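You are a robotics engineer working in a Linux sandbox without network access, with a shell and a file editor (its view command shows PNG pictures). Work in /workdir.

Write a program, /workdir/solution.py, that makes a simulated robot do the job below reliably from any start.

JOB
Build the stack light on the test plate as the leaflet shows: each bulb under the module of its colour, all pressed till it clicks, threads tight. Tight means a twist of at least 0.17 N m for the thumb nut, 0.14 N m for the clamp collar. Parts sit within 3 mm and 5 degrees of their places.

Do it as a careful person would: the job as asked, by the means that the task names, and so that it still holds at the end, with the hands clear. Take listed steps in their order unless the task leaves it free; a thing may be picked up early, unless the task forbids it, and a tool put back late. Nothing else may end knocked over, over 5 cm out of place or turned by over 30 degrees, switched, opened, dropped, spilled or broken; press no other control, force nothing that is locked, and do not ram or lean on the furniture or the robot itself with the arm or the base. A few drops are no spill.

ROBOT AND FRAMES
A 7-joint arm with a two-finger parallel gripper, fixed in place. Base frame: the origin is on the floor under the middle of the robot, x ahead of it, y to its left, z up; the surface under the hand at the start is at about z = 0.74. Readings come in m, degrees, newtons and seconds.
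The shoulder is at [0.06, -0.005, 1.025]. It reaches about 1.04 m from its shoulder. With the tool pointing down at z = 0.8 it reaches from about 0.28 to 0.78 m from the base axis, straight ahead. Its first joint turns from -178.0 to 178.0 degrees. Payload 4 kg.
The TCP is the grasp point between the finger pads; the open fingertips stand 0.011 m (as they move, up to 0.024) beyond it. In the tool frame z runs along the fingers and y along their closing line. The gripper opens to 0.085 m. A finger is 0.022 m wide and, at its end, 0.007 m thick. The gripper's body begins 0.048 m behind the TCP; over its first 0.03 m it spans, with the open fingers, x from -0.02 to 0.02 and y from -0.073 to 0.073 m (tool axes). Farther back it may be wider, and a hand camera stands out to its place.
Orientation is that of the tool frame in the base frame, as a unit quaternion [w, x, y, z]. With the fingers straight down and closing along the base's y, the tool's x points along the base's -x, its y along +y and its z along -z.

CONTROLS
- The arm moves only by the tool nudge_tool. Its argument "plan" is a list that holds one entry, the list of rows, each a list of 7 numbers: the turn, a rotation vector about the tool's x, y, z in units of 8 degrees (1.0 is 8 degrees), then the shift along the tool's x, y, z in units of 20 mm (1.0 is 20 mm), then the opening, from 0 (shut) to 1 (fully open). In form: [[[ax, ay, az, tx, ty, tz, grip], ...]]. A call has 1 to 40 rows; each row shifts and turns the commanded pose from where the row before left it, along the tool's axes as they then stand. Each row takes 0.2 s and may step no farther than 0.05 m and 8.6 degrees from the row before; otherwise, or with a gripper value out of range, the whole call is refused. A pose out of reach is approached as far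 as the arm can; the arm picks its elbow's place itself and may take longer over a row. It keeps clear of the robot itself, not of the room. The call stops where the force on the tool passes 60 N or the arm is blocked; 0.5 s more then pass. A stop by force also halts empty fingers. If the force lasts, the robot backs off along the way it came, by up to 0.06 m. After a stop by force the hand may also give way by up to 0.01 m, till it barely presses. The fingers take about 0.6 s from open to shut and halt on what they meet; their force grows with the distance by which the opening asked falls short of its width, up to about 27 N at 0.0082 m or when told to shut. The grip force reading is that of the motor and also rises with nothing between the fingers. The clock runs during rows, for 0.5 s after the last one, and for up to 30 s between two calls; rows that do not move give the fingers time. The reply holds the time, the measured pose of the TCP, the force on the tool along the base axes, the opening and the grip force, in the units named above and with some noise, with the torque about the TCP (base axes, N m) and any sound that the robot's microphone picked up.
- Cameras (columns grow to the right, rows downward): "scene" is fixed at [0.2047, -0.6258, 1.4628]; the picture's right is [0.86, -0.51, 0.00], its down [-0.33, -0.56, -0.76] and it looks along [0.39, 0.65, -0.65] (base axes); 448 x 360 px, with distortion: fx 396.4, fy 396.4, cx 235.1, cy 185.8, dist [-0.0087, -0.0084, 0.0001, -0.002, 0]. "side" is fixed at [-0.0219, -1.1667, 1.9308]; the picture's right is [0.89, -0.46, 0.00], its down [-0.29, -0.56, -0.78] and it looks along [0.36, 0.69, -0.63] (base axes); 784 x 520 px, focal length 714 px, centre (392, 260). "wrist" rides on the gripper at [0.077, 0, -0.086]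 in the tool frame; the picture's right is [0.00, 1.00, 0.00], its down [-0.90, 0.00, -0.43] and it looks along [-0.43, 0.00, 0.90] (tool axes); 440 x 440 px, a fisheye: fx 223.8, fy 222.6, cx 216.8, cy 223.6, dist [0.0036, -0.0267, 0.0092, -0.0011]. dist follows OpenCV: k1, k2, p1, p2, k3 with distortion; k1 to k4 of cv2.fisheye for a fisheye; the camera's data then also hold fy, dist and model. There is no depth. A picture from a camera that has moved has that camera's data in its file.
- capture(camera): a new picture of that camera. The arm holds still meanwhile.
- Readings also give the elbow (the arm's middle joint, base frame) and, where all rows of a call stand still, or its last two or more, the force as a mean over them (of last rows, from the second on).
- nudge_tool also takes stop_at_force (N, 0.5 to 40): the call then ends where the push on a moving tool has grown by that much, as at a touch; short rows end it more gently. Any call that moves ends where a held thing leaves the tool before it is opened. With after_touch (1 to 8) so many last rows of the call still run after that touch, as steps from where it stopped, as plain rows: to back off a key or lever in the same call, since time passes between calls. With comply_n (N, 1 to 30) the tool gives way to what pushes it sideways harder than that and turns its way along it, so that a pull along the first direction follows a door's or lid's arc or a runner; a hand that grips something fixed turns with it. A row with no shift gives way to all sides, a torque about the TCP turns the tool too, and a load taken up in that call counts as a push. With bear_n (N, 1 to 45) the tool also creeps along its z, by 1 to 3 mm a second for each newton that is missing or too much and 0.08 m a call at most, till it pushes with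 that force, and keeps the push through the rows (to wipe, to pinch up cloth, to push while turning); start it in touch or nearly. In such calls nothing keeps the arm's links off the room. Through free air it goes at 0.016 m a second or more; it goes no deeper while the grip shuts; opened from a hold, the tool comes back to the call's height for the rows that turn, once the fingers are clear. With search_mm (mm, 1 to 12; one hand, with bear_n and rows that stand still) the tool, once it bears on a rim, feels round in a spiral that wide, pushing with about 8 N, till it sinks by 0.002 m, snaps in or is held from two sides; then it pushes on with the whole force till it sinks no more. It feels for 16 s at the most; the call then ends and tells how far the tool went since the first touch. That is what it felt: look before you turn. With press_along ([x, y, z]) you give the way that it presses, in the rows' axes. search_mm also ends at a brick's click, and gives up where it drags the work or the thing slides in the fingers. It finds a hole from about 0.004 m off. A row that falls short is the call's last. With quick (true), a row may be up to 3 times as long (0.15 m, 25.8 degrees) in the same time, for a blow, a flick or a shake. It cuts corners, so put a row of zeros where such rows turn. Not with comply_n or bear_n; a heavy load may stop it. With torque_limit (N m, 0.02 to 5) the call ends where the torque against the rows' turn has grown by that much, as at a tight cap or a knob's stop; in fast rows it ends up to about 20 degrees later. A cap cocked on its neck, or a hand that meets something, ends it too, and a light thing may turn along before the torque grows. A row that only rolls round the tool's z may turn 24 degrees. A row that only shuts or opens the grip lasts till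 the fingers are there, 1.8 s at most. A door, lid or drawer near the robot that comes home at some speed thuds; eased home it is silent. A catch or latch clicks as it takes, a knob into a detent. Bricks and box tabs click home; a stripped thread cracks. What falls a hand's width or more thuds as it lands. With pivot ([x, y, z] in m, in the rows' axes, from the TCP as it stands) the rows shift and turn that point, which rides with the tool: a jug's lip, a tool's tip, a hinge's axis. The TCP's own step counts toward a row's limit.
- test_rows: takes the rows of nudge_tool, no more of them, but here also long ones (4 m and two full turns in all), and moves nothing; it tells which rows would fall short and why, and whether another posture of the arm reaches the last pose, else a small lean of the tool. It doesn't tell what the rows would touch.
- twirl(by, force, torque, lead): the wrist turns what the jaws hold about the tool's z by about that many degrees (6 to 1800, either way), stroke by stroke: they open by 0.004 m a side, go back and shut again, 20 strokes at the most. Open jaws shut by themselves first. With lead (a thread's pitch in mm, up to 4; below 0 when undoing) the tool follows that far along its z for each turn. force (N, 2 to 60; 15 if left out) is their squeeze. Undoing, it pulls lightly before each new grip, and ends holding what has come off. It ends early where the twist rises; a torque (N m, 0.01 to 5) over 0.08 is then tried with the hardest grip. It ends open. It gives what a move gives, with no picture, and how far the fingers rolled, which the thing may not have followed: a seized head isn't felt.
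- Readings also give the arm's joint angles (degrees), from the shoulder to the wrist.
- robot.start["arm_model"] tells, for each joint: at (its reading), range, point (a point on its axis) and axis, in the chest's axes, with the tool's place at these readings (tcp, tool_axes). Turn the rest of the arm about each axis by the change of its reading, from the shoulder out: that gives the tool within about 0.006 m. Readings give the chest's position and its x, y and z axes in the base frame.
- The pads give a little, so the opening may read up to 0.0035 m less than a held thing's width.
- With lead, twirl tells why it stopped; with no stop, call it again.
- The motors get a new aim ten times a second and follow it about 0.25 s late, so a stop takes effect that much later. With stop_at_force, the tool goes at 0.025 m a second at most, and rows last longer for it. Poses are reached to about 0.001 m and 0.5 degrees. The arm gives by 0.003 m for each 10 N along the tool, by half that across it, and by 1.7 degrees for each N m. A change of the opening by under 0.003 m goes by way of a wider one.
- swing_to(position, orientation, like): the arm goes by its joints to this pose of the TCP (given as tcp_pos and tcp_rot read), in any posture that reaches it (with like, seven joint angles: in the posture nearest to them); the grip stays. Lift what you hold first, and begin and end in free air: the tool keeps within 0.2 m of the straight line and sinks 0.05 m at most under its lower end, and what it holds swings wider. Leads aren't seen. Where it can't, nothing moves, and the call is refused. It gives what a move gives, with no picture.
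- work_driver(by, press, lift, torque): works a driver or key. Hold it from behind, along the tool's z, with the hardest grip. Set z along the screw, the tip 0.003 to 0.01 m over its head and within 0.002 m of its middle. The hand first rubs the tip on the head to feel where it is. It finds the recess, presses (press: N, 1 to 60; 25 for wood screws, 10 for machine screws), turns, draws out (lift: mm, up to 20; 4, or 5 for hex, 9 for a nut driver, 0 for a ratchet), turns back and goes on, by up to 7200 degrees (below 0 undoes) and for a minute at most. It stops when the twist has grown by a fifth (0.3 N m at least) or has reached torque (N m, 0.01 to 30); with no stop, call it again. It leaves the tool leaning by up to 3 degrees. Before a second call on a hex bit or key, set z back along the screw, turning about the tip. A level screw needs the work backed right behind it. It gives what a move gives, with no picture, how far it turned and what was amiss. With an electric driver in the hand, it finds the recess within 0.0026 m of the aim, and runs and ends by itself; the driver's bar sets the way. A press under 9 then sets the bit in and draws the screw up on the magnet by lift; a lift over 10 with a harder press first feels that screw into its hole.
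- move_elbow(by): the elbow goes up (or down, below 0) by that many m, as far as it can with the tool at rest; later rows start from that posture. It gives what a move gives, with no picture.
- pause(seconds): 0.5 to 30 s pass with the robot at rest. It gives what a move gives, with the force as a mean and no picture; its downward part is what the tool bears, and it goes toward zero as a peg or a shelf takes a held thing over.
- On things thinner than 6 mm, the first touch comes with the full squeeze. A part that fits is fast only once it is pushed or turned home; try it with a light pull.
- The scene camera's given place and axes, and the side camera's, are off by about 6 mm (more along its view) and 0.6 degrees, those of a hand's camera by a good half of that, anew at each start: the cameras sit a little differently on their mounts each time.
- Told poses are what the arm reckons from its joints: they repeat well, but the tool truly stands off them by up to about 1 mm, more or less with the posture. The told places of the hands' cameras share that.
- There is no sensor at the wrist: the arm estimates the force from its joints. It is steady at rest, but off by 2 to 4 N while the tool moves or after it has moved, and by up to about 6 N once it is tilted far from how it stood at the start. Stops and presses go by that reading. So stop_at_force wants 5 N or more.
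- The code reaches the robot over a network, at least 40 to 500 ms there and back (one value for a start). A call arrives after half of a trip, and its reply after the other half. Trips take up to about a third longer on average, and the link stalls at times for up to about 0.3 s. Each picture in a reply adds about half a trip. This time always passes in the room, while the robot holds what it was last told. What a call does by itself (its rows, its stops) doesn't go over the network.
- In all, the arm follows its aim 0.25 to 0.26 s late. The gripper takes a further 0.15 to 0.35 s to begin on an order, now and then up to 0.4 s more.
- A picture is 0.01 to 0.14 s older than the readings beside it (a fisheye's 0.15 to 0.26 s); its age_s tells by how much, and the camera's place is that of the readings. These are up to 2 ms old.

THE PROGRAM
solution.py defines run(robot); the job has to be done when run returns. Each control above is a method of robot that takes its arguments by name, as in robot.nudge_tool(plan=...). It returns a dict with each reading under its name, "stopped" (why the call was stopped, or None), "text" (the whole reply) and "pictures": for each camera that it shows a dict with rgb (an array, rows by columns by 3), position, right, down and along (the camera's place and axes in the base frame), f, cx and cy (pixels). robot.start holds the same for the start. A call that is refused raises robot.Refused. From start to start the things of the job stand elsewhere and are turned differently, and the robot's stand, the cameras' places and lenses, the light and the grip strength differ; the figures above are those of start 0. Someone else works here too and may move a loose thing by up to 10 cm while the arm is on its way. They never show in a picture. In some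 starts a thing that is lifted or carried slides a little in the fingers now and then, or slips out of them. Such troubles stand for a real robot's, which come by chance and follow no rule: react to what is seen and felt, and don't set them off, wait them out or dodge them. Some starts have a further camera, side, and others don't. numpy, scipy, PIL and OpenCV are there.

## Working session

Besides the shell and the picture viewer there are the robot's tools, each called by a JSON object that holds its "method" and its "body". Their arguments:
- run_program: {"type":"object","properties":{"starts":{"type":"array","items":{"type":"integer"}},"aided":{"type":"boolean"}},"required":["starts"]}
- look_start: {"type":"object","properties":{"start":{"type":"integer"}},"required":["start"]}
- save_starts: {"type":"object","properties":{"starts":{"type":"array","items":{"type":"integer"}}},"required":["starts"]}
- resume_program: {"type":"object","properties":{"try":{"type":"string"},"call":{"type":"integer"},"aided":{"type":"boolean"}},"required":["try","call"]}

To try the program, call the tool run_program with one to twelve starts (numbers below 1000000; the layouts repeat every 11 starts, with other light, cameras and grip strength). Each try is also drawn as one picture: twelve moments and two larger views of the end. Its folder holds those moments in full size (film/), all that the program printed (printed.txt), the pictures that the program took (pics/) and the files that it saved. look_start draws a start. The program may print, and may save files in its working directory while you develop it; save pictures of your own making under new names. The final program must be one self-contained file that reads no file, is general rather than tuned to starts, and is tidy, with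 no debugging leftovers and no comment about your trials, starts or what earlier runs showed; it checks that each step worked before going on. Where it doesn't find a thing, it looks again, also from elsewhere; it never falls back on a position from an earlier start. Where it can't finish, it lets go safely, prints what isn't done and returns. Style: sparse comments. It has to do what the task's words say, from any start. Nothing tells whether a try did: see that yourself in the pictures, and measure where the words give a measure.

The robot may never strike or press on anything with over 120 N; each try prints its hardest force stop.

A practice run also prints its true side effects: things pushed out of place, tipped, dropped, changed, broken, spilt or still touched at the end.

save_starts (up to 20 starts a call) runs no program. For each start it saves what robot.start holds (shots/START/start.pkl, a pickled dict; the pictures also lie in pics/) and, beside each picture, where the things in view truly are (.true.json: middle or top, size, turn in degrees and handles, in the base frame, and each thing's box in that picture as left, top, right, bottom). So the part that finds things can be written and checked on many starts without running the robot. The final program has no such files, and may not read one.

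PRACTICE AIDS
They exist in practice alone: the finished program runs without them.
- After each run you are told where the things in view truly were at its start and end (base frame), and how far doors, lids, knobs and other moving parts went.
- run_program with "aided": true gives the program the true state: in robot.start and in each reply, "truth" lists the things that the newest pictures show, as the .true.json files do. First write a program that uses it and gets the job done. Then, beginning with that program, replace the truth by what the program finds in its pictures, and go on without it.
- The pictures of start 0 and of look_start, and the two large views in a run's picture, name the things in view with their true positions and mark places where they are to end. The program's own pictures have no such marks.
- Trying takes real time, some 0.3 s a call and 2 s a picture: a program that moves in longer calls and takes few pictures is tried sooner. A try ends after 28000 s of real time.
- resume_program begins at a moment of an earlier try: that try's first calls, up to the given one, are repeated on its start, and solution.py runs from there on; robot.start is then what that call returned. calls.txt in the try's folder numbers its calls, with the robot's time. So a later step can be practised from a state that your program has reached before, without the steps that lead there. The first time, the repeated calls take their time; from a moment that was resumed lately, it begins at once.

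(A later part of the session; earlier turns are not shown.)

View /workdir/v/a.png

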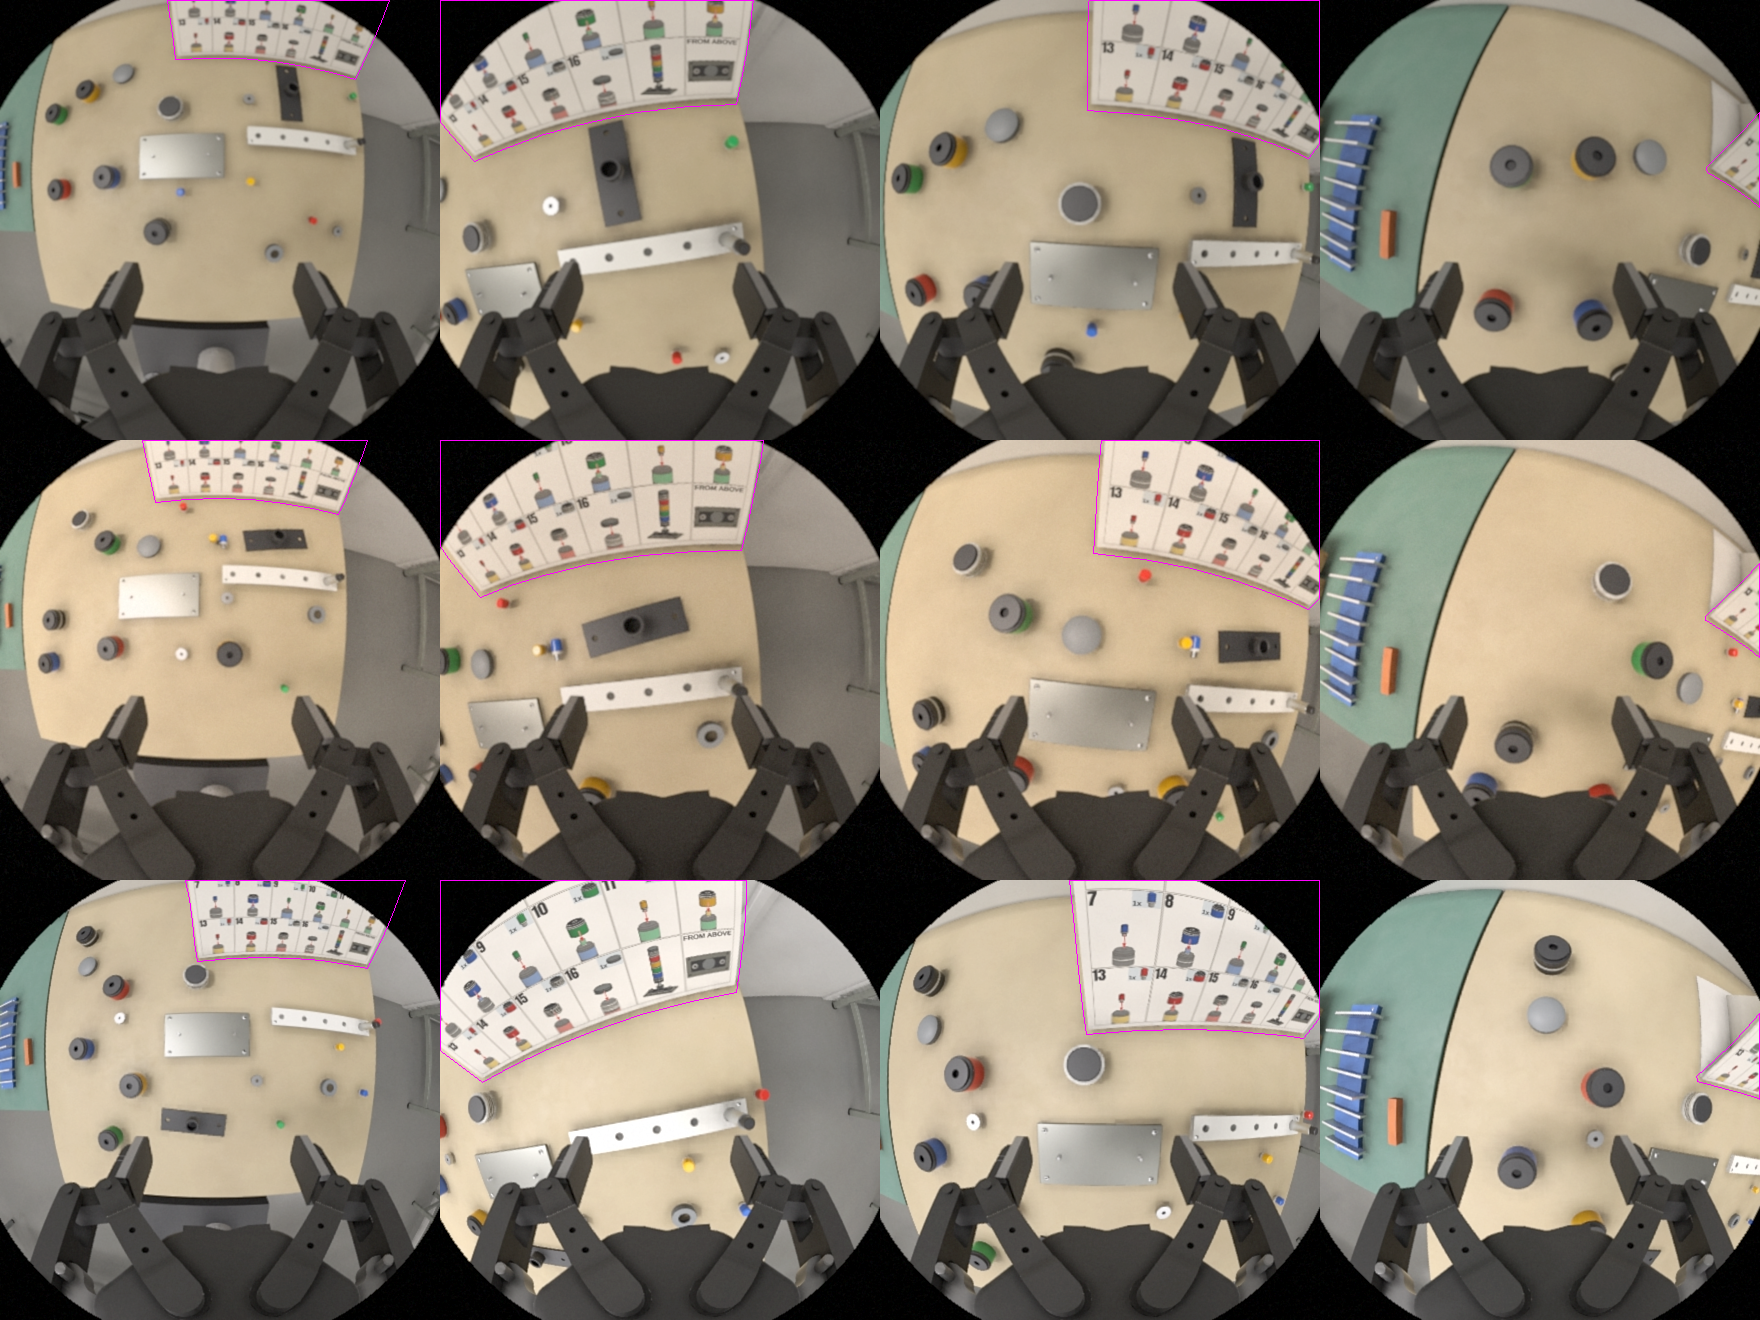

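```bash
cd /workdir; ls; wc -l src/*.py; cat src/a_shapes.py
```

```text
dev
pics
runs
shots
solution.py
src
start0
v
  345 src/a_shapes.py
  219 src/b_view.py
  267 src/c_world.py
  123 src/d_arm.py
  197 src/e_plan.py
  365 src/f_job.py
   54 src/z_dbg.py
 1570 total
"""Builds the stack light on the test plate, guided by the wrist camera."""
import heapq
import itertools
import math
from collections import namedtuple
from functools import lru_cache

import cv2
import numpy as np
from scipy.optimize import least_squares
from scipy.spatial.transform import Rotation

MM = 0.001
TABLE = 0.74
UP = np.array([0.0, 0.0, 1.0])
COLOURS = ('blue', 'green', 'amber', 'red')


# ---------------------------------------------------------------- geometry

def unit(v):
    return v / (np.linalg.norm(v, axis=-1, keepdims=True) + 1e-12)


def wrap(degrees):
    return (degrees + 180) % 360 - 180


def spin(axis, degrees):
    return Rotation.from_rotvec(np.radians(degrees) * np.asarray(axis, float)).as_matrix()


def rot_y(degrees):
    return spin([0, 1, 0], degrees)


def rot_z(degrees):
    return spin(UP, degrees)


def heading(v):
    return math.degrees(math.atan2(v[1], v[0]))


def angle(a, b):
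    return math.degrees(math.acos(np.clip(a @ b, -1, 1)))


def grid(*axes):
    return np.stack(np.meshgrid(*axes, indexing='ij'), -1).reshape(-1, len(axes))


def ring(angles):
    return np.stack([np.cos(angles), np.sin(angles), 0 * angles], -1)


def flat_disc(radius, step):
    ticks = np.arange(-int(radius / step), int(radius / step) + 1) * step
    points = grid(ticks, ticks, [0.0])
    return points[np.linalg.norm(points, axis=1) <= radius]


class Pose(namedtuple('Pose', 'p R')):
    def __call__(self, points):
        return np.asarray(points) @ self.R.T + self.p

    def __matmul__(self, other):
        return Pose(self(other.p), self.R @ other.R)

    def local(self, points):
        return (np.asarray(points) - self.p) @ self.R

    def inverse(self):
        return Pose(-self.p @ self.R, self.R.T)

    def shifted(self, by):
        return Pose(self.p + by, self.R)

    def raised(self, by):
        return self.shifted(UP * by)

    @property
    def axis(self):
        return self.R[:, 2]


def standing(xy, height=0.0, yaw=0.0):
    return Pose(np.array([xy[0], xy[1], TABLE + height]), rot_z(yaw))


# ---------------------------------------------------------------- shapes

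# How well each kind of surface agrees with each label that a pixel can get.
UNSEEN, BARE, SHADE, DARK, MID, LIGHT, BLUE, GREEN, AMBER, RED = range(10)
AGREEMENT = {
    'black': [0, -1.5, -0.5, 1.0, 0.8, -0.2, -0.7, -0.7, -0.7, -0.7],
    'grey': [0, -1.5, -0.3, 0.2, 1.0, 1.0, -0.7, -0.7, -0.7, -0.7],
    'dull': [0, -1.0, 0.5, 0.8, 0.6, 0.0, -0.7, -0.7, -0.7, -0.7],
    'pale': [0, -0.2, 0.5, -0.3, 0.6, 1.0, -0.7, -0.7, -0.7, -0.7],
    'metal': [0, -0.6, 0.5, 0.3, 1.0, 1.0, -0.7, -0.7, -0.7, -0.7],
    'mirror': [0, -0.1, 0.2, 0.0, 0.2, 0.2, -0.7, -0.7, -0.7, -0.7],
    'hole': [0, -0.5, 0.6, 1.5, 0.4, -0.2, -0.7, -0.7, -0.7, -0.7],
    'blue': [0, -1.5, -0.8, -0.5, -0.4, -0.2, 2.0, -1.0, -1.0, -1.0],
    'green': [0, -1.5, -0.8, -0.5, -0.4, -0.2, -1.0, 2.0, -1.0, -1.0],
    'amber': [0, -1.2, -0.6, -0.5, -0.4, -0.2, -1.0, -1.0, 2.0, -1.0],
    'red': [0, -1.5, -0.8, -0.5, -0.4, -0.2, -1.0, -1.0, -1.0, 2.0],
}
FACES = list(AGREEMENT)
AGREE = np.array(list(AGREEMENT.values()), np.float32)


class Round:
    """A solid of revolution about z. The profile runs (r, z, surface up to there) in mm,
    from the middle of the underside outwards, up and back in."""

    def __init__(self, profile, at=(0, 0), soft=()):
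        self.at = np.array([*at, 0]) * MM
        self.corners = np.array([row[:2] for row in profile], float) * MM
        self.faces = [FACES.index(row[2]) for row in profile[1:]]
        self.rims = [c for i, c in enumerate(self.corners) if c[0] > 0 and i not in soft]
        self.radius, self.top = self.corners.max(0)
        self.bottom = self.corners[:, 1].min()
        self.walls = [(a, b) for a, b in zip(self.corners, self.corners[1:]) if b[1] > a[1]]

    def inside(self, points, skin):
        q = points - self.at
        r, z = np.hypot(q[..., 0], q[..., 1]), q[..., 2]
        reach = np.interp(z, [c[1] for w in self.walls for c in w], [c[0] for w in self.walls for c in w])
        return (r < reach - skin) & (z > self.bottom + skin) & (z < self.top - skin)

    def distance(self, points):
        q = points - self.at
        out = np.hypot(q[..., 0], q[..., 1]) - self.radius
        off = np.maximum(q[..., 2] - self.top, self.bottom - q[..., 2])
        return np.hypot(np.maximum(out, 0), np.maximum(off, 0)) + np.minimum(np.maximum(out, off), 0)

    def surface(self, step):
        for a, b, face in zip(self.corners, self.corners[1:], self.faces):
            length = np.linalg.norm(b - a)
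            slope = (b - a) / length
            bands = math.ceil(length / step)
            for i in range(bands):
                r, z = a + (b - a) * (i + 0.5) / bands
                n = max(4, round(2 * math.pi * r / step))
                out = ring((np.arange(n) + i / 2) * 2 * math.pi / n)
                yield (self.at + out * r + UP * z, out * slope[1] - UP * slope[0],
                       np.full(n, 2 * math.pi * r * length / bands / n), np.full(n, face))

    def lines(self, eye):
        eye = eye - self.at
        toward, away = math.atan2(eye[1], eye[0]), math.hypot(eye[0], eye[1]) + 1e-9
        for r, z in self.rims:
            turn = toward + np.linspace(0, 2 * math.pi, 2 * round(6 + r / MM), endpoint=False)
            yield self.at + ring(turn) * r + UP * z, ring(turn + math.pi / 2)
        for a, b in self.walls:
            cosine = (a[0] + (b[0] - a[0]) / (b[1] - a[1]) * (eye[2] - a[1])) / away
            if abs(cosine) < 0.9 and b[1] - a[1] > 5 * MM:
                along = a + (b - a) * np.linspace(0.15, 0.85, round((b[1] - a[1]) / (3 * MM)))[:, None]
                for out in ring(toward + math.acos(cosine) * np.array([1, -1])):
                    way = unit(out * (b[0] - a[0]) + UP * (b[1] - a[1]))
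                    yield self.at + along[:, :1] * out + along[:, 1:] * UP, np.tile(way, (len(along), 1))

    def hull(self):
        out = ring(np.linspace(0, 2 * math.pi, 20, endpoint=False))
        return np.vstack([self.at + out * r + UP * z for r, z in self.corners if r > 0])


class Block:
    """A box standing on z = 0; sizes in mm."""

    def __init__(self, length, width, height, face):
        self.half = np.array([length, width, height]) * MM / 2
        self.middle = UP * self.half[2]
        self.face = FACES.index(face)
        self.radius, self.top = math.hypot(*self.half[:2]), height * MM

    def inside(self, points, skin):
        return (np.abs(points - self.middle) < self.half - skin).all(-1)

    def distance(self, points):
        out = np.abs(points - self.middle) - self.half
        return np.linalg.norm(np.maximum(out, 0), axis=-1) + np.minimum(out.max(-1), 0)

    def surface(self, step):
        counts = np.ceil(2 * self.half / step).astype(int)
        ticks = [((np.arange(n) + 0.5) / n * 2 - 1) * h for n, h in zip(counts, self.half)]
        for k in range(3):
            for side in (-1, 1):
                points = grid(*[[side * self.half[k]] if j == k else ticks[j] for j in range(3)])
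                area = 4 * self.half.prod() / self.half[k] / len(points)
                yield (points + self.middle, np.tile(np.eye(3)[k] * side, (len(points), 1)),
                       np.full(len(points), area), np.full(len(points), self.face))

    def lines(self, eye):
        for k in range(2):
            ticks = np.linspace(-0.92, 0.92, round(self.half[k] / (3 * MM))) * self.half[k]
            sides = [-self.half[1 - k], self.half[1 - k]]
            points = grid(*([ticks, sides] if k == 0 else [sides, ticks]), [0, self.top])
            yield points, np.tile(np.eye(3)[k], (len(points), 1))

    def hull(self):
        return grid(*[[-h, h] for h in self.half]) + self.middle


class Shape:
    """Solids, and marks that are only seen; the origin is the middle of the underside."""

    def __init__(self, *solids, marks=()):
        self.solids, self.marks = solids, tuple(marks)
        self.radius = max(s.radius for s in solids)
        self.height = max(s.top for s in solids)
        self.round = all(isinstance(s, Round) for s in solids)
        step = np.clip(self.radius / 4, 3 * MM, 8 * MM)
        patches = [patch for s in solids for patch in s.surface(step)]
        self.points, self.normals, self.areas, self.faces = map(np.concatenate, zip(*patches))

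    def distance(self, points):
        return np.min([s.distance(points) for s in self.solids], 0)

    def visible(self, points, eye):
        steps = np.geomspace(0.8 * MM, max(self.height, 2 * self.radius), 24)[:, None, None]
        probes = points + unit(eye - points) * steps
        return ~np.any([s.inside(probes, 0.15 * MM).any(0) for s in self.solids], 0)

    def edges(self, eye):
        points, ways = map(np.vstack, zip(*[line for s in self.solids + self.marks for line in s.lines(eye)]))
        seen = self.visible(points, eye)
        return points[seen], ways[seen]

    def hides(self, points, eye):
        """Which points of another thing lie behind this one."""
        rays, size = unit(eye - points), math.hypot(self.radius, self.height / 2) + MM
        to_middle = UP * self.height / 2 - points
        along = (to_middle * rays).sum(1)
        hidden = (along > -size) & (np.linalg.norm(to_middle - rays * along[:, None], axis=1) < size)
        if hidden.any():
            steps = np.maximum(along[hidden] + np.linspace(-size, size, 40)[:, None], 2.5 * MM)
            probes = points[hidden] + rays[hidden] * steps[..., None]
            hidden[hidden] = np.any([s.inside(probes, -0.8 * MM).any(0) for s in self.solids], 0)
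        return hidden


def spot(radius, height, at):
    return Round([(0, height, 'hole'), (radius, height, 'hole')], at)


def can(*sides):
    return Shape(Round([(0, 0, 'hole'), (21.5, 0, 'hole'), (25, 0, 'black'), *sides, (25, 35, 'black'),
                        (21, 35, 'black'), (21, 41.7, 'black'), (5.6, 41.7, 'black'), (0, 41.7, 'hole')]))


def bulb(colour):
    return Shape(Round([(0, 0, 'metal'), (4.7, 0, 'metal'), (4.7, 9, 'mirror'), (7.4, 9, 'pale'), (7.4, 14, 'pale'),
                        (7.4, 28, colour), (5.8, 30, colour), (0, 30, colour)]))


STUD = 54 * MM
STUD_PROFILE = [(0, 8, 'metal'), (2.5, 8, 'metal'), (2.5, 20.5, 'metal'), (0, 20.5, 'metal')]
STUD_SHAPE = Shape(Round(STUD_PROFILE))
PLATE = Shape(Block(169.5, 89.5, 8, 'metal'), *[Round(STUD_PROFILE, (x, 0)) for x in (-54, 54)])
RACK = Shape(Block(245, 37, 13, 'pale'))
LEAFLET = Shape(Block(424, 10, 300, 'pale'))
LEAFLET_LEAN = 30
SHAPES = {
    'foot': Shape(Block(136, 48, 6, 'black'),
                  Round([(0, 6, 'black'), (14, 6, 'black'), (14, 31.5, 'black'), (9.3, 31.5, 'black'), (0, 31.5, 'hole')]),
                  marks=[spot(3.6, 6, (x, 0)) for x in (-54, 54)]),
    'nut': Shape(Round([(0, 0, 'hole'), (3, 0, 'hole'), (7, 0, 'metal'), (7, 4, 'mirror'), (11.7, 4, 'metal'),
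                        (11.7, 14, 'mirror'), (2.8, 14, 'metal'), (0, 14, 'hole')])),
    'pole': Shape(Round([(0, 0, 'hole'), (9, 0, 'metal'), (9, 60, 'pale'), (7, 60, 'metal'), (7, 73, 'black'),
                         (0, 73, 'black')])),
    'collar': Shape(Round([(0, 0, 'hole'), (14.5, 0, 'hole'), (18.7, 0, 'grey'), (18.7, 15, 'dull'), (9.3, 15, 'grey'),
                           (0, 15, 'hole')])),
    'housing': can((25, 15, 'black'), (25, 21, 'pale')),
    'buzzer': Shape(Round([(0, 0, 'hole'), (21.5, 0, 'hole'), (25, 0, 'pale'), (25, 26.7, 'pale'), (21, 26.7, 'pale'),
                           (21, 31.5, 'black'), (0, 31.5, 'black')])),
    'cap': Shape(Round([(0, 0, 'hole'), (21.5, 0, 'hole'), (25, 0, 'grey'), (25, 12.5, 'dull'), (19, 15, 'grey'),
                        (10, 17, 'grey'), (0, 18, 'grey')], soft=(4, 5))),
    **{f'{c} bulb': bulb(c) for c in COLOURS},
    **{f'{c} module': can((25, 31, c)) for c in COLOURS},
}


# The width to grip; the heights on the part of the fingertips and of the middle of its side; its seat's height
# on the part that carries it; and how far above that seat it meets that part, and where the fit gets close.
Fit = namedtuple('Fit', 'width tip waist rise entry close')
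FITS = {kind: Fit(*np.array(row) * MM) for kind, row in {
    'foot': (28, 11, 19, 8, 12.5, 12.5),
    'nut': (23.4, 4, 9, 19.5, 1, 1),
    'pole': (18, 40, 30, 6, 25.5, 25.5),
    'collar': (37.4, 3, 7.5, 20.5, 52.5, 28.5),
    'housing': (50, 14, 17, 60, 13, 13),
    'bulb': (14.8, 15, 18.5, 33, 8.7, 8.7),
    'module': (50, 14, 17, 37, 26, 4.7),
    'buzzer': (50, 8, 13, 37, 4.7, 4.7),
    'cap': (50, 3, 6, 27, 4.7, 4.7),
}.items()}
Thread = namedtuple('Thread', 'length pitch torque')
THREADS = {'nut': Thread(5.5 * MM, 0.8, 0.25), 'collar': Thread(4 * MM, 1.0, 0.21)}

PAD = 0.011


def fingertip(width):
    """How far the fingertips stand beyond the TCP at an opening."""
    return math.sqrt(0.05715 ** 2 - (width / 2 - 0.0049) ** 2) - 0.0325


def finger_pieces(width):
    """Convex pieces of both fingers and their links: half the thickness in x, and the outline in y and z."""
    gap, tip = width / 2, fingertip(width)
    pieces = [
        (PAD, [(gap, tip), (gap + 0.007, tip), (gap + 0.008, tip - 0.038), (gap, tip - 0.038)]),
        (0.012, [(gap + 0.007, tip - 0.008), (gap + 0.016, tip - 0.036), (gap + 0.007, tip - 0.04)]),
        (0.014, [(gap + 0.003, tip - 0.04), (gap + 0.018, tip - 0.035), (gap + 0.032, tip - 0.047),
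                 (gap + 0.034, tip - 0.06), (gap / 2 + 0.052, -0.075), (gap / 2 + 0.046, -0.1), (0.03, -0.1)]),
        (0.02, [(gap + 0.002, tip - 0.04), (gap + 0.013, tip - 0.04), (gap + 0.014, tip - 0.048), (0.02, -0.083),
                (0.006, -0.078)]),
    ]
    return [(half, np.array(outline) * [side, 1]) for side in (-1, 1) for half, outline in pieces]


def finger_hulls(width):
    return [np.array([(x, y, z) for x in (-half, half) for y, z in outline]) for half, outline in finger_pieces(width)]


PALM = np.vstack([grid([-0.02, 0.02], [-0.03, 0.03], [-0.048]), grid([-0.038, 0.038], [-0.04, 0.04], [-0.085])])
BODY = np.array([(0, 0, -0.09, 0.04), (0, 0, -0.12, 0.04), (0, 0, -0.15, 0.04),
                 *[(0, 0, z, 0.047) for z in np.arange(-0.18, -0.32, -0.03)],
                 *[(-0.04, y, z, 0.02) for y in (-0.01, 0.01) for z in (-0.09, -0.115)],
                 (0.079, 0, -0.098, 0.026), (0.055, 0, -0.115, 0.015), *[(0.057, y, -0.15, 0.027) for y in (-0.025, 0, 0.025)]])


@lru_cache(maxsize=None)
def hand_balls(width):
    """Balls (x, y, z, radius) that outline the hand, in the tool frame."""
    points = [(x, *spot) for half, outline in finger_pieces(width) for a, b in zip(outline, np.roll(outline, 1, 0))
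              for spot in np.linspace(a, b, math.ceil(np.linalg.norm(b - a) / 0.008), endpoint=False)
              for x in (-half, 0, half)]
    return np.vstack([np.pad(np.vstack([points, PALM]), ((0, 0), (0, 1))), BODY])


def part_balls(shape, pose):
    points = np.vstack([shape.points[::3]] + [solid.hull()[::1 + shape.round] for solid in shape.solids])
    return np.pad(pose(points), ((0, 0), (0, 1)))
```

```bash
cd /workdir; cat src/b_view.py
```

```text
# ---------------------------------------------------------------- pictures

class View:
    """One wrist picture, with the tool's pose and opening at the time."""

    def __init__(self, picture, tool, width):
        self.focal = np.array([picture['f'], picture['fy']])
        self.centre = np.array([picture['cx'], picture['cy']])
        self.lens = picture['dist']
        axes = np.array([picture['right'], picture['down'], picture['along']], float).T
        self.told = self.eye = Pose(np.array(picture['position'], float), Rotation.from_matrix(axes).as_matrix())
        self.tool, self.width = tool, width
        rgb = picture['rgb'].astype(np.float32) / 255
        self.size = rgb.shape[:2]
        self.image = cv2.GaussianBlur(rgb, (0, 0), 0.6)
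        self.log = np.log(cv2.GaussianBlur(rgb, (0, 0), 0.8) + 0.02)
        self.pixels = grid(np.arange(self.size[0]), np.arange(self.size[1]))[:, ::-1].reshape(*self.size, 2)
        self.adjust(np.zeros(6))
        self.mask_hand()

    def adjust(self, mount):
        self.eye = self.told @ Pose(mount[:3], Rotation.from_rotvec(mount[3:]).as_matrix())

    def mask_hand(self):
        hand = self.cover([self.tool(h) for h in finger_hulls(self.width) + [PALM]], 2)
        inner = np.zeros(self.size, bool)
        inner[3:-3, 3:-3] = True
        self.clear = inner & ~hand & (np.linalg.norm(self.pixels - self.centre, axis=-1) < 1.04 * self.focal[0])

    def bend(self, t):
        k, s = self.lens, t * t
        return 1 + s * (k[0] + s * (k[1] + s * (k[2] + s * k[3])))

    def project(self, points):
        q = self.eye.local(points)
        r = np.hypot(q[..., 0], q[..., 1]) + 1e-12
        t = np.minimum(np.arctan2(r, q[..., 2]), 1.5)
        return q[..., :2] * (t * self.bend(t) / r)[..., None] * self.focal + self.centre

    def ground(self):
        """Where each pixel's ray meets the table's plane."""
        x = (self.pixels - self.centre) / self.focal
        t = r = np.linalg.norm(x, axis=-1) + 1e-12
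        for _ in range(5):
            t = r / self.bend(np.minimum(t, 1.5))
        rays = np.dstack([x * (np.sin(t) / r)[..., None], np.cos(t)]) @ self.eye.R.T
        return self.eye.p + rays * ((self.eye.p[2] - TABLE) / np.maximum(-rays[..., 2:], 0.02))

    def at(self, layer, uv):
        column = np.clip(uv[..., 0] + 0.5, 0, self.size[1] - 1).astype(int)
        return layer[np.clip(uv[..., 1] + 0.5, 0, self.size[0] - 1).astype(int), column]

    def cover(self, hulls, grow=0):
        mask = np.zeros(self.size, np.uint8)
        for hull in hulls:
            ends = hull[cv2.convexHull(self.project(hull).astype(np.float32), returnPoints=False)[:, 0]]
            blend = np.linspace(0, 1, 6, endpoint=False)[:, None]
            border = ends[:, None] * (1 - blend) + np.roll(ends, -1, 0)[:, None] * blend
            cv2.fillPoly(mask, [np.round(self.project(border.reshape(-1, 3)) * 8).astype(np.int32)], 1, shift=3)
        return cv2.dilate(mask, np.ones((2 * grow + 1,) * 2, np.uint8)) > 0

    def tint(self):
        return self.log[..., [0, 2]] - self.log[..., 1:2]

    def classify(self, table_tint):
        """Labels the pixels by hue and lightness relative to the table."""
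        tint, light = self.tint() - table_tint, self.log.mean(-1)
        for _ in range(3):
            alike = self.clear & (np.linalg.norm(tint, axis=-1) < 0.06)
            if alike.any():
                tint = tint - np.median(tint[alike], 0)
        weight = alike.astype(np.float32)
        level = np.median(light[alike]) if alike.any() else np.median(light)
        light = light - level
        light -= cv2.GaussianBlur(light * weight, (0, 0), 20) / (cv2.GaussianBlur(weight, (0, 0), 20) + 0.05)
        red, blue = tint[..., 0], tint[..., 1]
        labels = np.select([light < -0.55, light < -0.18], [DARK, MID], LIGHT).astype(np.uint8)
        tan = blue < 0.085
        labels[tan & (light > -0.75)] = SHADE
        labels[tan & (light > -0.25)] = BARE
        vivid = light > -1.5
        labels[vivid & (blue > 0.36) & (red < -0.12)] = BLUE
        labels[vivid & (red < -0.27) & (blue < 0.15)] = GREEN
        labels[vivid & (blue < -0.22) & (red > -0.1)] = AMBER
        labels[vivid & (red > 0.2) & (red > -blue)] = RED
        self.labels = labels * self.clear

    def normals(self, points, ways):
        uv = self.project(points)
        along = unit(self.project(points + ways * 1e-4) - uv)
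        return uv, np.stack([-along[..., 1], along[..., 0]], -1)

    def contrast(self, uv, normal, offsets):
        """The colour step across an edge, at offsets (pixels) along its normal."""
        spots = (uv[:, None] + normal[:, None] * offsets[:, None]).astype(np.float32)
        half = normal[:, None].astype(np.float32) / 2
        ahead, behind = (cv2.remap(self.image, s[..., 0], s[..., 1], cv2.INTER_CUBIC) for s in (spots + half, spots - half))
        return np.linalg.norm(ahead - behind, axis=-1)

    def unhidden(self, points, others):
        seen = np.ones(len(points), bool)
        for shape, pose in others:
            seen &= ~shape.hides(pose.local(points), pose.local(self.eye.p))
        return seen

    def outline(self, shape, pose, others=()):
        """The model's edge points that this picture can show among the other things, in the shape's frame."""
        points, ways = shape.edges(pose.local(self.eye.p))
        seen = self.at(self.clear, self.project(pose(points))) & self.unhidden(pose(points), others)
        return points[seen], ways[seen]

    def match(self, shape, pose, reach, others=()):
        """Pairs model edge points with the picture's nearest edges."""
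        points, ways = self.outline(shape, pose, others)
        if len(points) < 8:
            return None
        uv, normal = self.normals(pose(points), ways @ pose.R.T)
        offsets = np.arange(-reach - 0.25, reach + 0.26, 0.25)
        step = self.contrast(uv, normal, offsets)
        peak = (step[:, 1:-1] >= step[:, :-2]) & (step[:, 1:-1] > step[:, 2:])
        merit = peak * step[:, 1:-1] * np.exp(-(offsets[1:-1] / reach) ** 2)
        best, rows = merit.argmax(1) + 1, np.arange(len(points))
        before, top, after = step[rows, best - 1], step[rows, best], step[rows, best + 1]
        offset = offsets[best] + 0.125 * (before - after) / np.minimum(before - 2 * top + after, -1e-9)
        weight = np.clip((top - 0.02) / 0.07, 0, 1) * (merit.max(1) > 0)
        return points, uv + normal * np.clip(offset, -reach, reach)[:, None], normal, weight

    def misses(self, pose, match):
        points, found, normal, weight = match
        return ((self.project(pose(points)) - found) * normal).sum(1) * weight

    def edge_scores(self, shape, pose, shifts, others=()):
        """How sharply the picture shows the model's edges, for each shift of the pose."""
        points, ways = self.outline(shape, pose, others)
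        if len(points) < 8:
            return np.zeros(len(shifts))
        normal = self.normals(pose(points), ways @ pose.R.T)[1]
        uv = self.project(pose(points) + shifts[:, None]).reshape(-1, 2)
        normal = np.tile(normal, (len(shifts), 1))
        sharp = np.concatenate([self.contrast(uv[i:i + 30000], normal[i:i + 30000], np.zeros(1))[:, 0]
                                for i in range(0, len(uv), 30000)])
        return (np.minimum(sharp / 0.08, 1) * self.at(self.clear, uv)).reshape(len(shifts), -1).mean(1)

    def colour_scores(self, shape, pose, shifts, labels, others=()):
        """The surface area that agrees with the labels for each shift of the pose, and the most there could be."""
        eye = pose.local(self.eye.p - shifts.mean(0))
        facing = (unit(eye - shape.points) * shape.normals).sum(1)
        seen = facing > 0.05
        seen[seen] = shape.visible(shape.points[seen], eye) & self.unhidden(pose(shape.points[seen]), others)
        found = self.at(labels, self.project(pose(shape.points[seen]) + shifts[:, None]))
        area, faces = (shape.areas * facing)[seen] / MM ** 2, shape.faces[seen]
        return AGREE[faces, found] @ area, ((found > 0) * AGREE[faces].max(1)) @ area


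SLIDE = np.eye(6)[:2]
SLIDE_AND_TURN = np.eye(6)[[0, 1, 5]]


def freedom_of(shape, pose):
    return SLIDE if shape.round and abs(pose.axis[2]) > 0.7 else SLIDE_AND_TURN


def moved(pose, twist, about=0.0):
    """Shifts a pose and turns it about the point at a height on its axis."""
    turn = Rotation.from_rotvec(twist[3:]).as_matrix()
    arm = pose.axis * about
    return Pose(pose.p + twist[:3] + arm - turn @ arm, turn @ pose.R)


def align(views, shape, pose, freedom, others=(), reaches=(3, 2, 1.5), stiffness=0.1):
    """Fits a pose to the edges; also gives the share of the model's edges that lie on the picture's."""
    scale = freedom * np.array([MM] * 3 + [MM / max(shape.radius, shape.height / 2)] * 3)
    start, x, support = pose, np.zeros(len(freedom)), 0.0
    for reach in reaches:
        matches = [(v, m) for v in views if (m := v.match(shape, pose, reach, others))]
        if not matches:
            return pose, 0.0

        def misses(x):
            trial = moved(start, x @ scale, shape.height / 2)
            return np.concatenate([v.misses(trial, m) for v, m in matches] + [x * stiffness])

        x = least_squares(misses, x, loss='cauchy', f_scale=reach / 4, max_nfev=8).x
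        pose = moved(start, x @ scale, shape.height / 2)
        weight = np.concatenate([m[3] for _, m in matches])
        support = np.mean(weight * (np.abs(misses(x)[:len(weight)]) < 0.8 * weight))
    return pose, support


def refit(view, shape, pose, others, spread):
    """A thing's pose as a close picture shows it, within about the spread of the given one, and its support."""
    shifts = flat_disc(spread, 0.0005)
    start = pose.shifted(shifts[view.edge_scores(shape, pose, shifts, others).argmax()])
    return align([view], shape, start, freedom_of(shape, pose), others, reaches=(2, 1.5))


def calibrate(views, things, mount):
    """Fits the camera's seat on the hand together with the (shape, pose) things that it saw from several sides."""
    x = np.concatenate([mount / MM, np.zeros(3 * len(things))])

    def poses(x):
        return [moved(pose, np.array([dx * MM, dy * MM, 0, 0, 0, turn / 50 * (not shape.round)]))
                for (shape, pose), (dx, dy, turn) in zip(things, x[6:].reshape(-1, 3))]

    def misses(x):
        trial = poses(x)
        for view in views:
            view.adjust(x[:6] * MM)
        return np.concatenate([view.misses(trial[i], m) for view, i, m in matches] + [x * 0.1])

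    for view in views:
        view.adjust(mount)
    for reach in (6, 4, 3, 2, 1.5):
        matches = [(view, i, m) for i, pose in enumerate(poses(x)) for view in views
                   if np.linalg.norm(pose.p - view.eye.p) < 0.4 and (m := view.match(things[i][0], pose, reach))]
        x = least_squares(misses, x, loss='cauchy', f_scale=reach / 4, max_nfev=5).x
    return x[:6] * MM, poses(x), np.median(np.abs(misses(x)))
```

```bash
cd /workdir; cat src/c_world.py
```

```text
# ---------------------------------------------------------------- the bench

class Part:
    def __init__(self, name, host=None, aside=0.0):
        self.name, self.kind, self.shape = name, name.split()[-1], SHAPES[name]
        self.fit, self.thread = FITS[self.kind], THREADS.get(self.kind)
        self.host, self.aside = host, aside
        self.pose = self.last_seen = None
        self.state, self.searches = 'loose', 1

    @property
    def middle(self):
        return self.pose(UP * self.shape.height / 2)

    def lose(self, near):
        self.pose, self.last_seen, self.state, self.searches = None, near, 'loose', 0


def hulls(shape, pose):
    return [pose(solid.hull()) for solid in shape.solids]


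def rests(name, upright_only=False):
    """The ways a part can rest, each with its middle over the origin."""
    shape = SHAPES[name]
    if not shape.round:
        return [standing((0, 0), yaw=yaw) for yaw in range(0, 180, 10)]
    poses = [standing((0, 0))]
    if not upright_only:
        poses.append(Pose(UP * (TABLE + shape.height), rot_y(180)))
        for yaw in range(0, 360, 30):
            turn = rot_z(yaw) @ rot_y(90)
            poses.append(Pose(UP * (TABLE + shape.radius) - turn[:, 2] * shape.height / 2, turn))
    return poses


class GroundMap:
    """How often each cell just above the table got each label."""
    STEP = 0.004

    def __init__(self, views, height=0.008):
        xs, ys = np.arange(0.1, 1.2, self.STEP), np.arange(-0.8, 0.8, self.STEP)
        self.points = grid(xs, ys, [TABLE + height]).reshape(len(xs), len(ys), 3)
        votes = np.zeros((len(xs), len(ys), 10), np.float32)
        for view in views:
            weight = np.linalg.norm(self.points - view.eye.p, axis=-1, keepdims=True) ** -3
            votes += np.eye(10, dtype=np.float32)[view.at(view.labels, view.project(self.points))] * weight
        self.votes = votes / (votes[..., 1:].sum(-1, keepdims=True) + 1e-6)

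    def share(self, *labels):
        return self.votes[..., labels].sum(-1)

    def find(self, inside, around, length, width, open_side=False):
        """The rectangle that is best filled in one map and bordered in another."""
        ticks = np.arange(-int(length / 2 / self.STEP) - 8, int(length / 2 / self.STEP) + 9) * self.STEP
        cells = grid(ticks, ticks, [0]).reshape(len(ticks), len(ticks), 3)
        best = (-1, None)
        for yaw in range(-180 if open_side else 0, 180, 3):
            local = cells @ rot_z(yaw)
            out = (np.abs(local[..., :2]) - [length / 2, width / 2]).max(-1)
            body = (out < 0).astype(np.float32)
            border = ((out > 0.004) & (out < 0.02) & ((local[..., 1] < width / 2) | (not open_side))).astype(np.float32)
            score = cv2.filter2D(inside, -1, body / body.sum()) * cv2.filter2D(around, -1, border / border.sum())
            if score.max() > best[0]:
                best = (score.max(), standing(self.points.reshape(-1, 3)[score.argmax()], yaw=yaw))
        return best[1] if best[0] > 0.5 else None

    def table(self):
        bare = cv2.morphologyEx((self.share(BARE) > 0.6).astype(np.uint8), cv2.MORPH_OPEN, np.ones((3, 3)))
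        _, pieces, stats, _ = cv2.connectedComponentsWithStats(bare)
        cells = self.points[pieces == 1 + stats[1:, cv2.CC_STAT_AREA].argmax()][:, :2]
        (x, y), size, yaw = cv2.minAreaRect(cells.astype(np.float32))
        return standing((x, y), yaw=yaw), np.array(size) / 2


class Bench:
    """What is known of the table, the fixtures and the parts."""

    def __init__(self):
        foot = Part('foot')
        pole = Part('pole', foot)
        self.parts = [foot, Part('nut', aside=-STUD), Part('nut', aside=STUD), pole, Part('collar', pole), Part('housing', pole)]
        for colour in COLOURS:
            self.parts += [Part(f'{colour} {kind}', self.parts[-1]) for kind in ('bulb', 'module')]
        for name in ('buzzer', 'cap'):
            self.parts.append(Part(name, self.parts[-1]))
        self.plate = self.rack = self.leaflet = self.table = self.tint = None
        self.mount = np.zeros(6)

    def prepare(self, view):
        view.adjust(self.mount)
        view.mask_hand()
        if self.tint is None:
            below = np.linalg.norm(view.ground()[..., :2] - view.eye.p[:2], axis=-1) < 0.25
            self.tint = np.median(view.tint()[below & view.clear], 0)
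        view.classify(self.tint)
        return view

    def find_plate(self, views):
        ground = GroundMap(views)
        self.plate = ground.find(ground.share(DARK, MID, LIGHT), ground.share(BARE, SHADE), 0.17, 0.09)
        return self.plate is not None

    def find_fixtures(self, views):
        ground = GroundMap(views)
        light, bare = ground.share(LIGHT), ground.share(BARE, SHADE)
        self.table = ground.table()
        self.rack = ground.find(light, bare, 0.245, 0.037)
        if self.rack is not None:
            self.rack = align(views, RACK, self.rack, SLIDE_AND_TURN, reaches=(4, 3, 2))[0]
        inner = self.inset(ground.points) > 0
        strip = ground.find(light * inner, np.where(inner, bare, 1 - light), 0.42, 0.03, open_side=True)
        if strip is not None:
            self.leaflet = strip @ Pose(np.array([0, -0.018, 0]), spin([1, 0, 0], -LEAFLET_LEAN))
        return self.rack is not None

    def fixtures(self):
        return [(s, p) for s, p in ((PLATE, self.plate), (RACK, self.rack), (LEAFLET, self.leaflet)) if p is not None]

    def things(self, without=()):
        return self.fixtures() + [(p.shape, p.pose) for p in self.parts
                                  if p.pose is not None and p.state != 'held' and p not in without]

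    def inset(self, points):
        """How far points lie inside the table's edge."""
        pose, half = self.table
        return (half - np.abs(pose.local(points)[..., :2])).min(-1)

    def own_labels(self, view, without):
        """The labels, blanked where something other than the given parts accounts for them."""
        labels, ground = view.labels.copy(), view.ground()
        labels[(self.inset(ground) < 0.004) & (labels >= SHADE) & np.isin(labels, (BLUE, AMBER, RED), invert=True)] = 0
        labels[self.inset(ground) < -0.06] = UNSEEN
        for shape, pose in self.things(without):
            cover = view.cover(hulls(shape, pose), 4 if shape is LEAFLET else 1)
            labels[cover & (labels < BLUE if shape in (PLATE, RACK) else True)] = UNSEEN
        return labels

    def seat(self, part):
        base = self.plate if part.host is None else part.host.pose
        return Pose(base([part.aside, 0, part.fit.rise]), base.R)

    def loose(self):
        return [p for p in self.parts if p.state == 'loose' and p.pose is not None]

    def room(self, tools, balls, without=(), most=0.03):
        """The least gap from the balls and the forearm, at any of the poses, to the things or the wall behind the table."""
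        points = np.vstack([np.vstack([tool(balls[:, :3]), np.linspace(*forearm(tool), 9)]) for tool in tools])
        radii = np.tile(np.append(balls[:, 3], [0.055] * 9), len(tools))
        gaps = [most]
        for shape, pose in self.things(without):
            near = np.linalg.norm(points - pose.p, axis=1) < math.hypot(shape.radius, shape.height) + radii + most
            if near.any():
                gaps.append((shape.distance(pose.local(points[near])) - radii[near]).min() - 0.008 * (shape is LEAFLET))
        if self.table is not None:
            pose, half = self.table
            k = np.abs(pose.R[0, :2]).argmax()
            gaps.append((half[k] - pose.local(points)[:, k] * np.sign(pose.R[0, k]) - radii).min())
        return min(gaps)

    def others(self, part):
        return [(p.shape, p.pose) for p in self.parts if p.pose is not None and p is not part]

    def agreement(self, view, part):
        """How well a picture agrees with the part's known place; None where it hardly shows that place."""
        shifts = flat_disc(0.002, 0.001)
        got, most = view.colour_scores(part.shape, part.pose, shifts, view.labels, self.others(part))
        whole = view.colour_scores(part.shape, part.pose, shifts[:1], np.ones_like(view.labels))[1][0]
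        return (got / most).max() if most.min() > 0.5 * whole else None

    def verify(self, view):
        """Forgets the places of loose parts that have gone from where the picture should show them."""
        gone = [p for p in self.loose() if np.linalg.norm(p.middle - view.eye.p) < 0.32
                and (quality := self.agreement(view, p)) is not None and quality < 0.15]
        for part in gone:
            LOG('gone', part.name, part.middle.round(3), round(self.agreement(view, part), 2))
        for part in gone:
            part.lose(part.middle)
        return gone

    @staticmethod
    def best_pose(looks, shape, poses, shifts):
        """Gives the mean agreeing area, its share of what is possible, and the pose."""
        best = (0.0, 0.0, None)
        for pose in poses:
            got, most = np.mean([view.colour_scores(shape, pose, shifts, labels) for view, labels in looks], 0)
            i = got.argmax()
            if got[i] > best[0]:
                best = (got[i], got[i] / most[i], pose.shifted(shifts[i]))
        return best

    @staticmethod
    def nearest(looks, point, count=4):
        near = [look for look in looks if look[0].at(look[0].clear, look[0].project(point))]
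        return sorted(near, key=lambda look: np.linalg.norm(look[0].eye.p - point))[:count]

    def stray_cells(self, looks):
        """Places on the table where something unexplained stands, in small groups."""
        pose, half = self.table
        cells = pose(grid(np.arange(-half[0], half[0], 0.003), np.arange(-half[1], half[1], 0.003), [0]))
        stray = np.zeros(len(cells), bool)
        for height in (0.004, 0.014):
            full = seen = 0
            for view, labels in looks:
                uv = view.project(cells + UP * height)
                near = np.linalg.norm(cells - view.eye.p, axis=1) < 0.25 + view.eye.p[2] - TABLE
                full = full + near * view.at(cv2.dilate((labels > SHADE).astype(np.uint8), np.ones((3, 3))), uv)
                seen = seen + near * (view.at(labels, uv) > 0)
            stray |= full > 0.55 * np.maximum(seen, 1)
        cells = cells[stray] * [1, 1, 0]
        keys = np.unique(np.floor(cells / 0.036), axis=0, return_inverse=True)[1].ravel()
        return [cells[keys == k] for k in np.unique(keys) if (keys == k).sum() > 2]

    def search(self, views, upright_only, least):
        """Explains what is left in the pictures by the missing parts, the largest match first."""
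        missing = [p for p in self.parts if p.pose is None]
        looks = [(view, self.own_labels(view, ())) for view in views]
        tiles = self.stray_cells(looks) if missing else []

        def judge(name, i):
            near = self.nearest(looks, tiles[i].mean(0) + UP * (TABLE + 0.01))
            if not near:
                return 0.0, 0.0, None
            shifts = tiles[i][::1 if SHAPES[name].round and upright_only else 2]
            return self.best_pose(near, SHAPES[name], rests(name, upright_only), shifts)

        queue = {(name, i): judge(name, i) for name in {p.name for p in missing} for i in range(len(tiles))}
        while queue:
            name, i = key = max(queue, key=lambda k: queue[k][0])
            part, before = next((p for p in missing if p.name == name and p.pose is None), None), queue.pop(key)[0]
            if part is None or before < 60:
                continue
            area, quality, pose = judge(name, i)
            if area < 0.95 * before:
                queue[key] = area, quality, pose
            elif quality > least:
                near = [view for view, _ in self.nearest(looks, pose.p + UP * 0.01)]
                pose, support = align(near, part.shape, pose, freedom_of(part.shape, pose))
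                LOG(name, pose.p.round(4), pose.axis.round(1), round(area), round(quality, 2), round(support, 2))
                if support > 0.3:
                    part.pose = pose
                    for view, labels in looks:
                        labels[view.cover(hulls(part.shape, pose), 1)] = UNSEEN

    def search_rack(self, views):
        """Looks for the pole in the rack's end holes."""
        pole = next(p for p in self.parts if p.name == 'pole')
        if pole.pose is not None or self.rack is None:
            return
        looks = [(view, view.labels) for view in views]
        for end in (-1, 1):
            hole = standing(self.rack([end * 0.0975, 0, 0]), 0.004)
            near = self.nearest(looks, hole(UP * 0.06))
            if near:
                _, quality, pose = self.best_pose(near, pole.shape, [hole], flat_disc(0.005, 0.001))
                if quality > 0.55:
                    pose, support = align([view for view, _ in near], pole.shape, pose, SLIDE)
                    LOG('pole', pose.p.round(4), round(quality, 2), round(support, 2))
                    if support > 0.3:
                        pole.pose = pose

    def find_missing(self, views):
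        self.search_rack(views)
        self.search(views, True, 0.6)
        self.search(views, False, 0.45)
```

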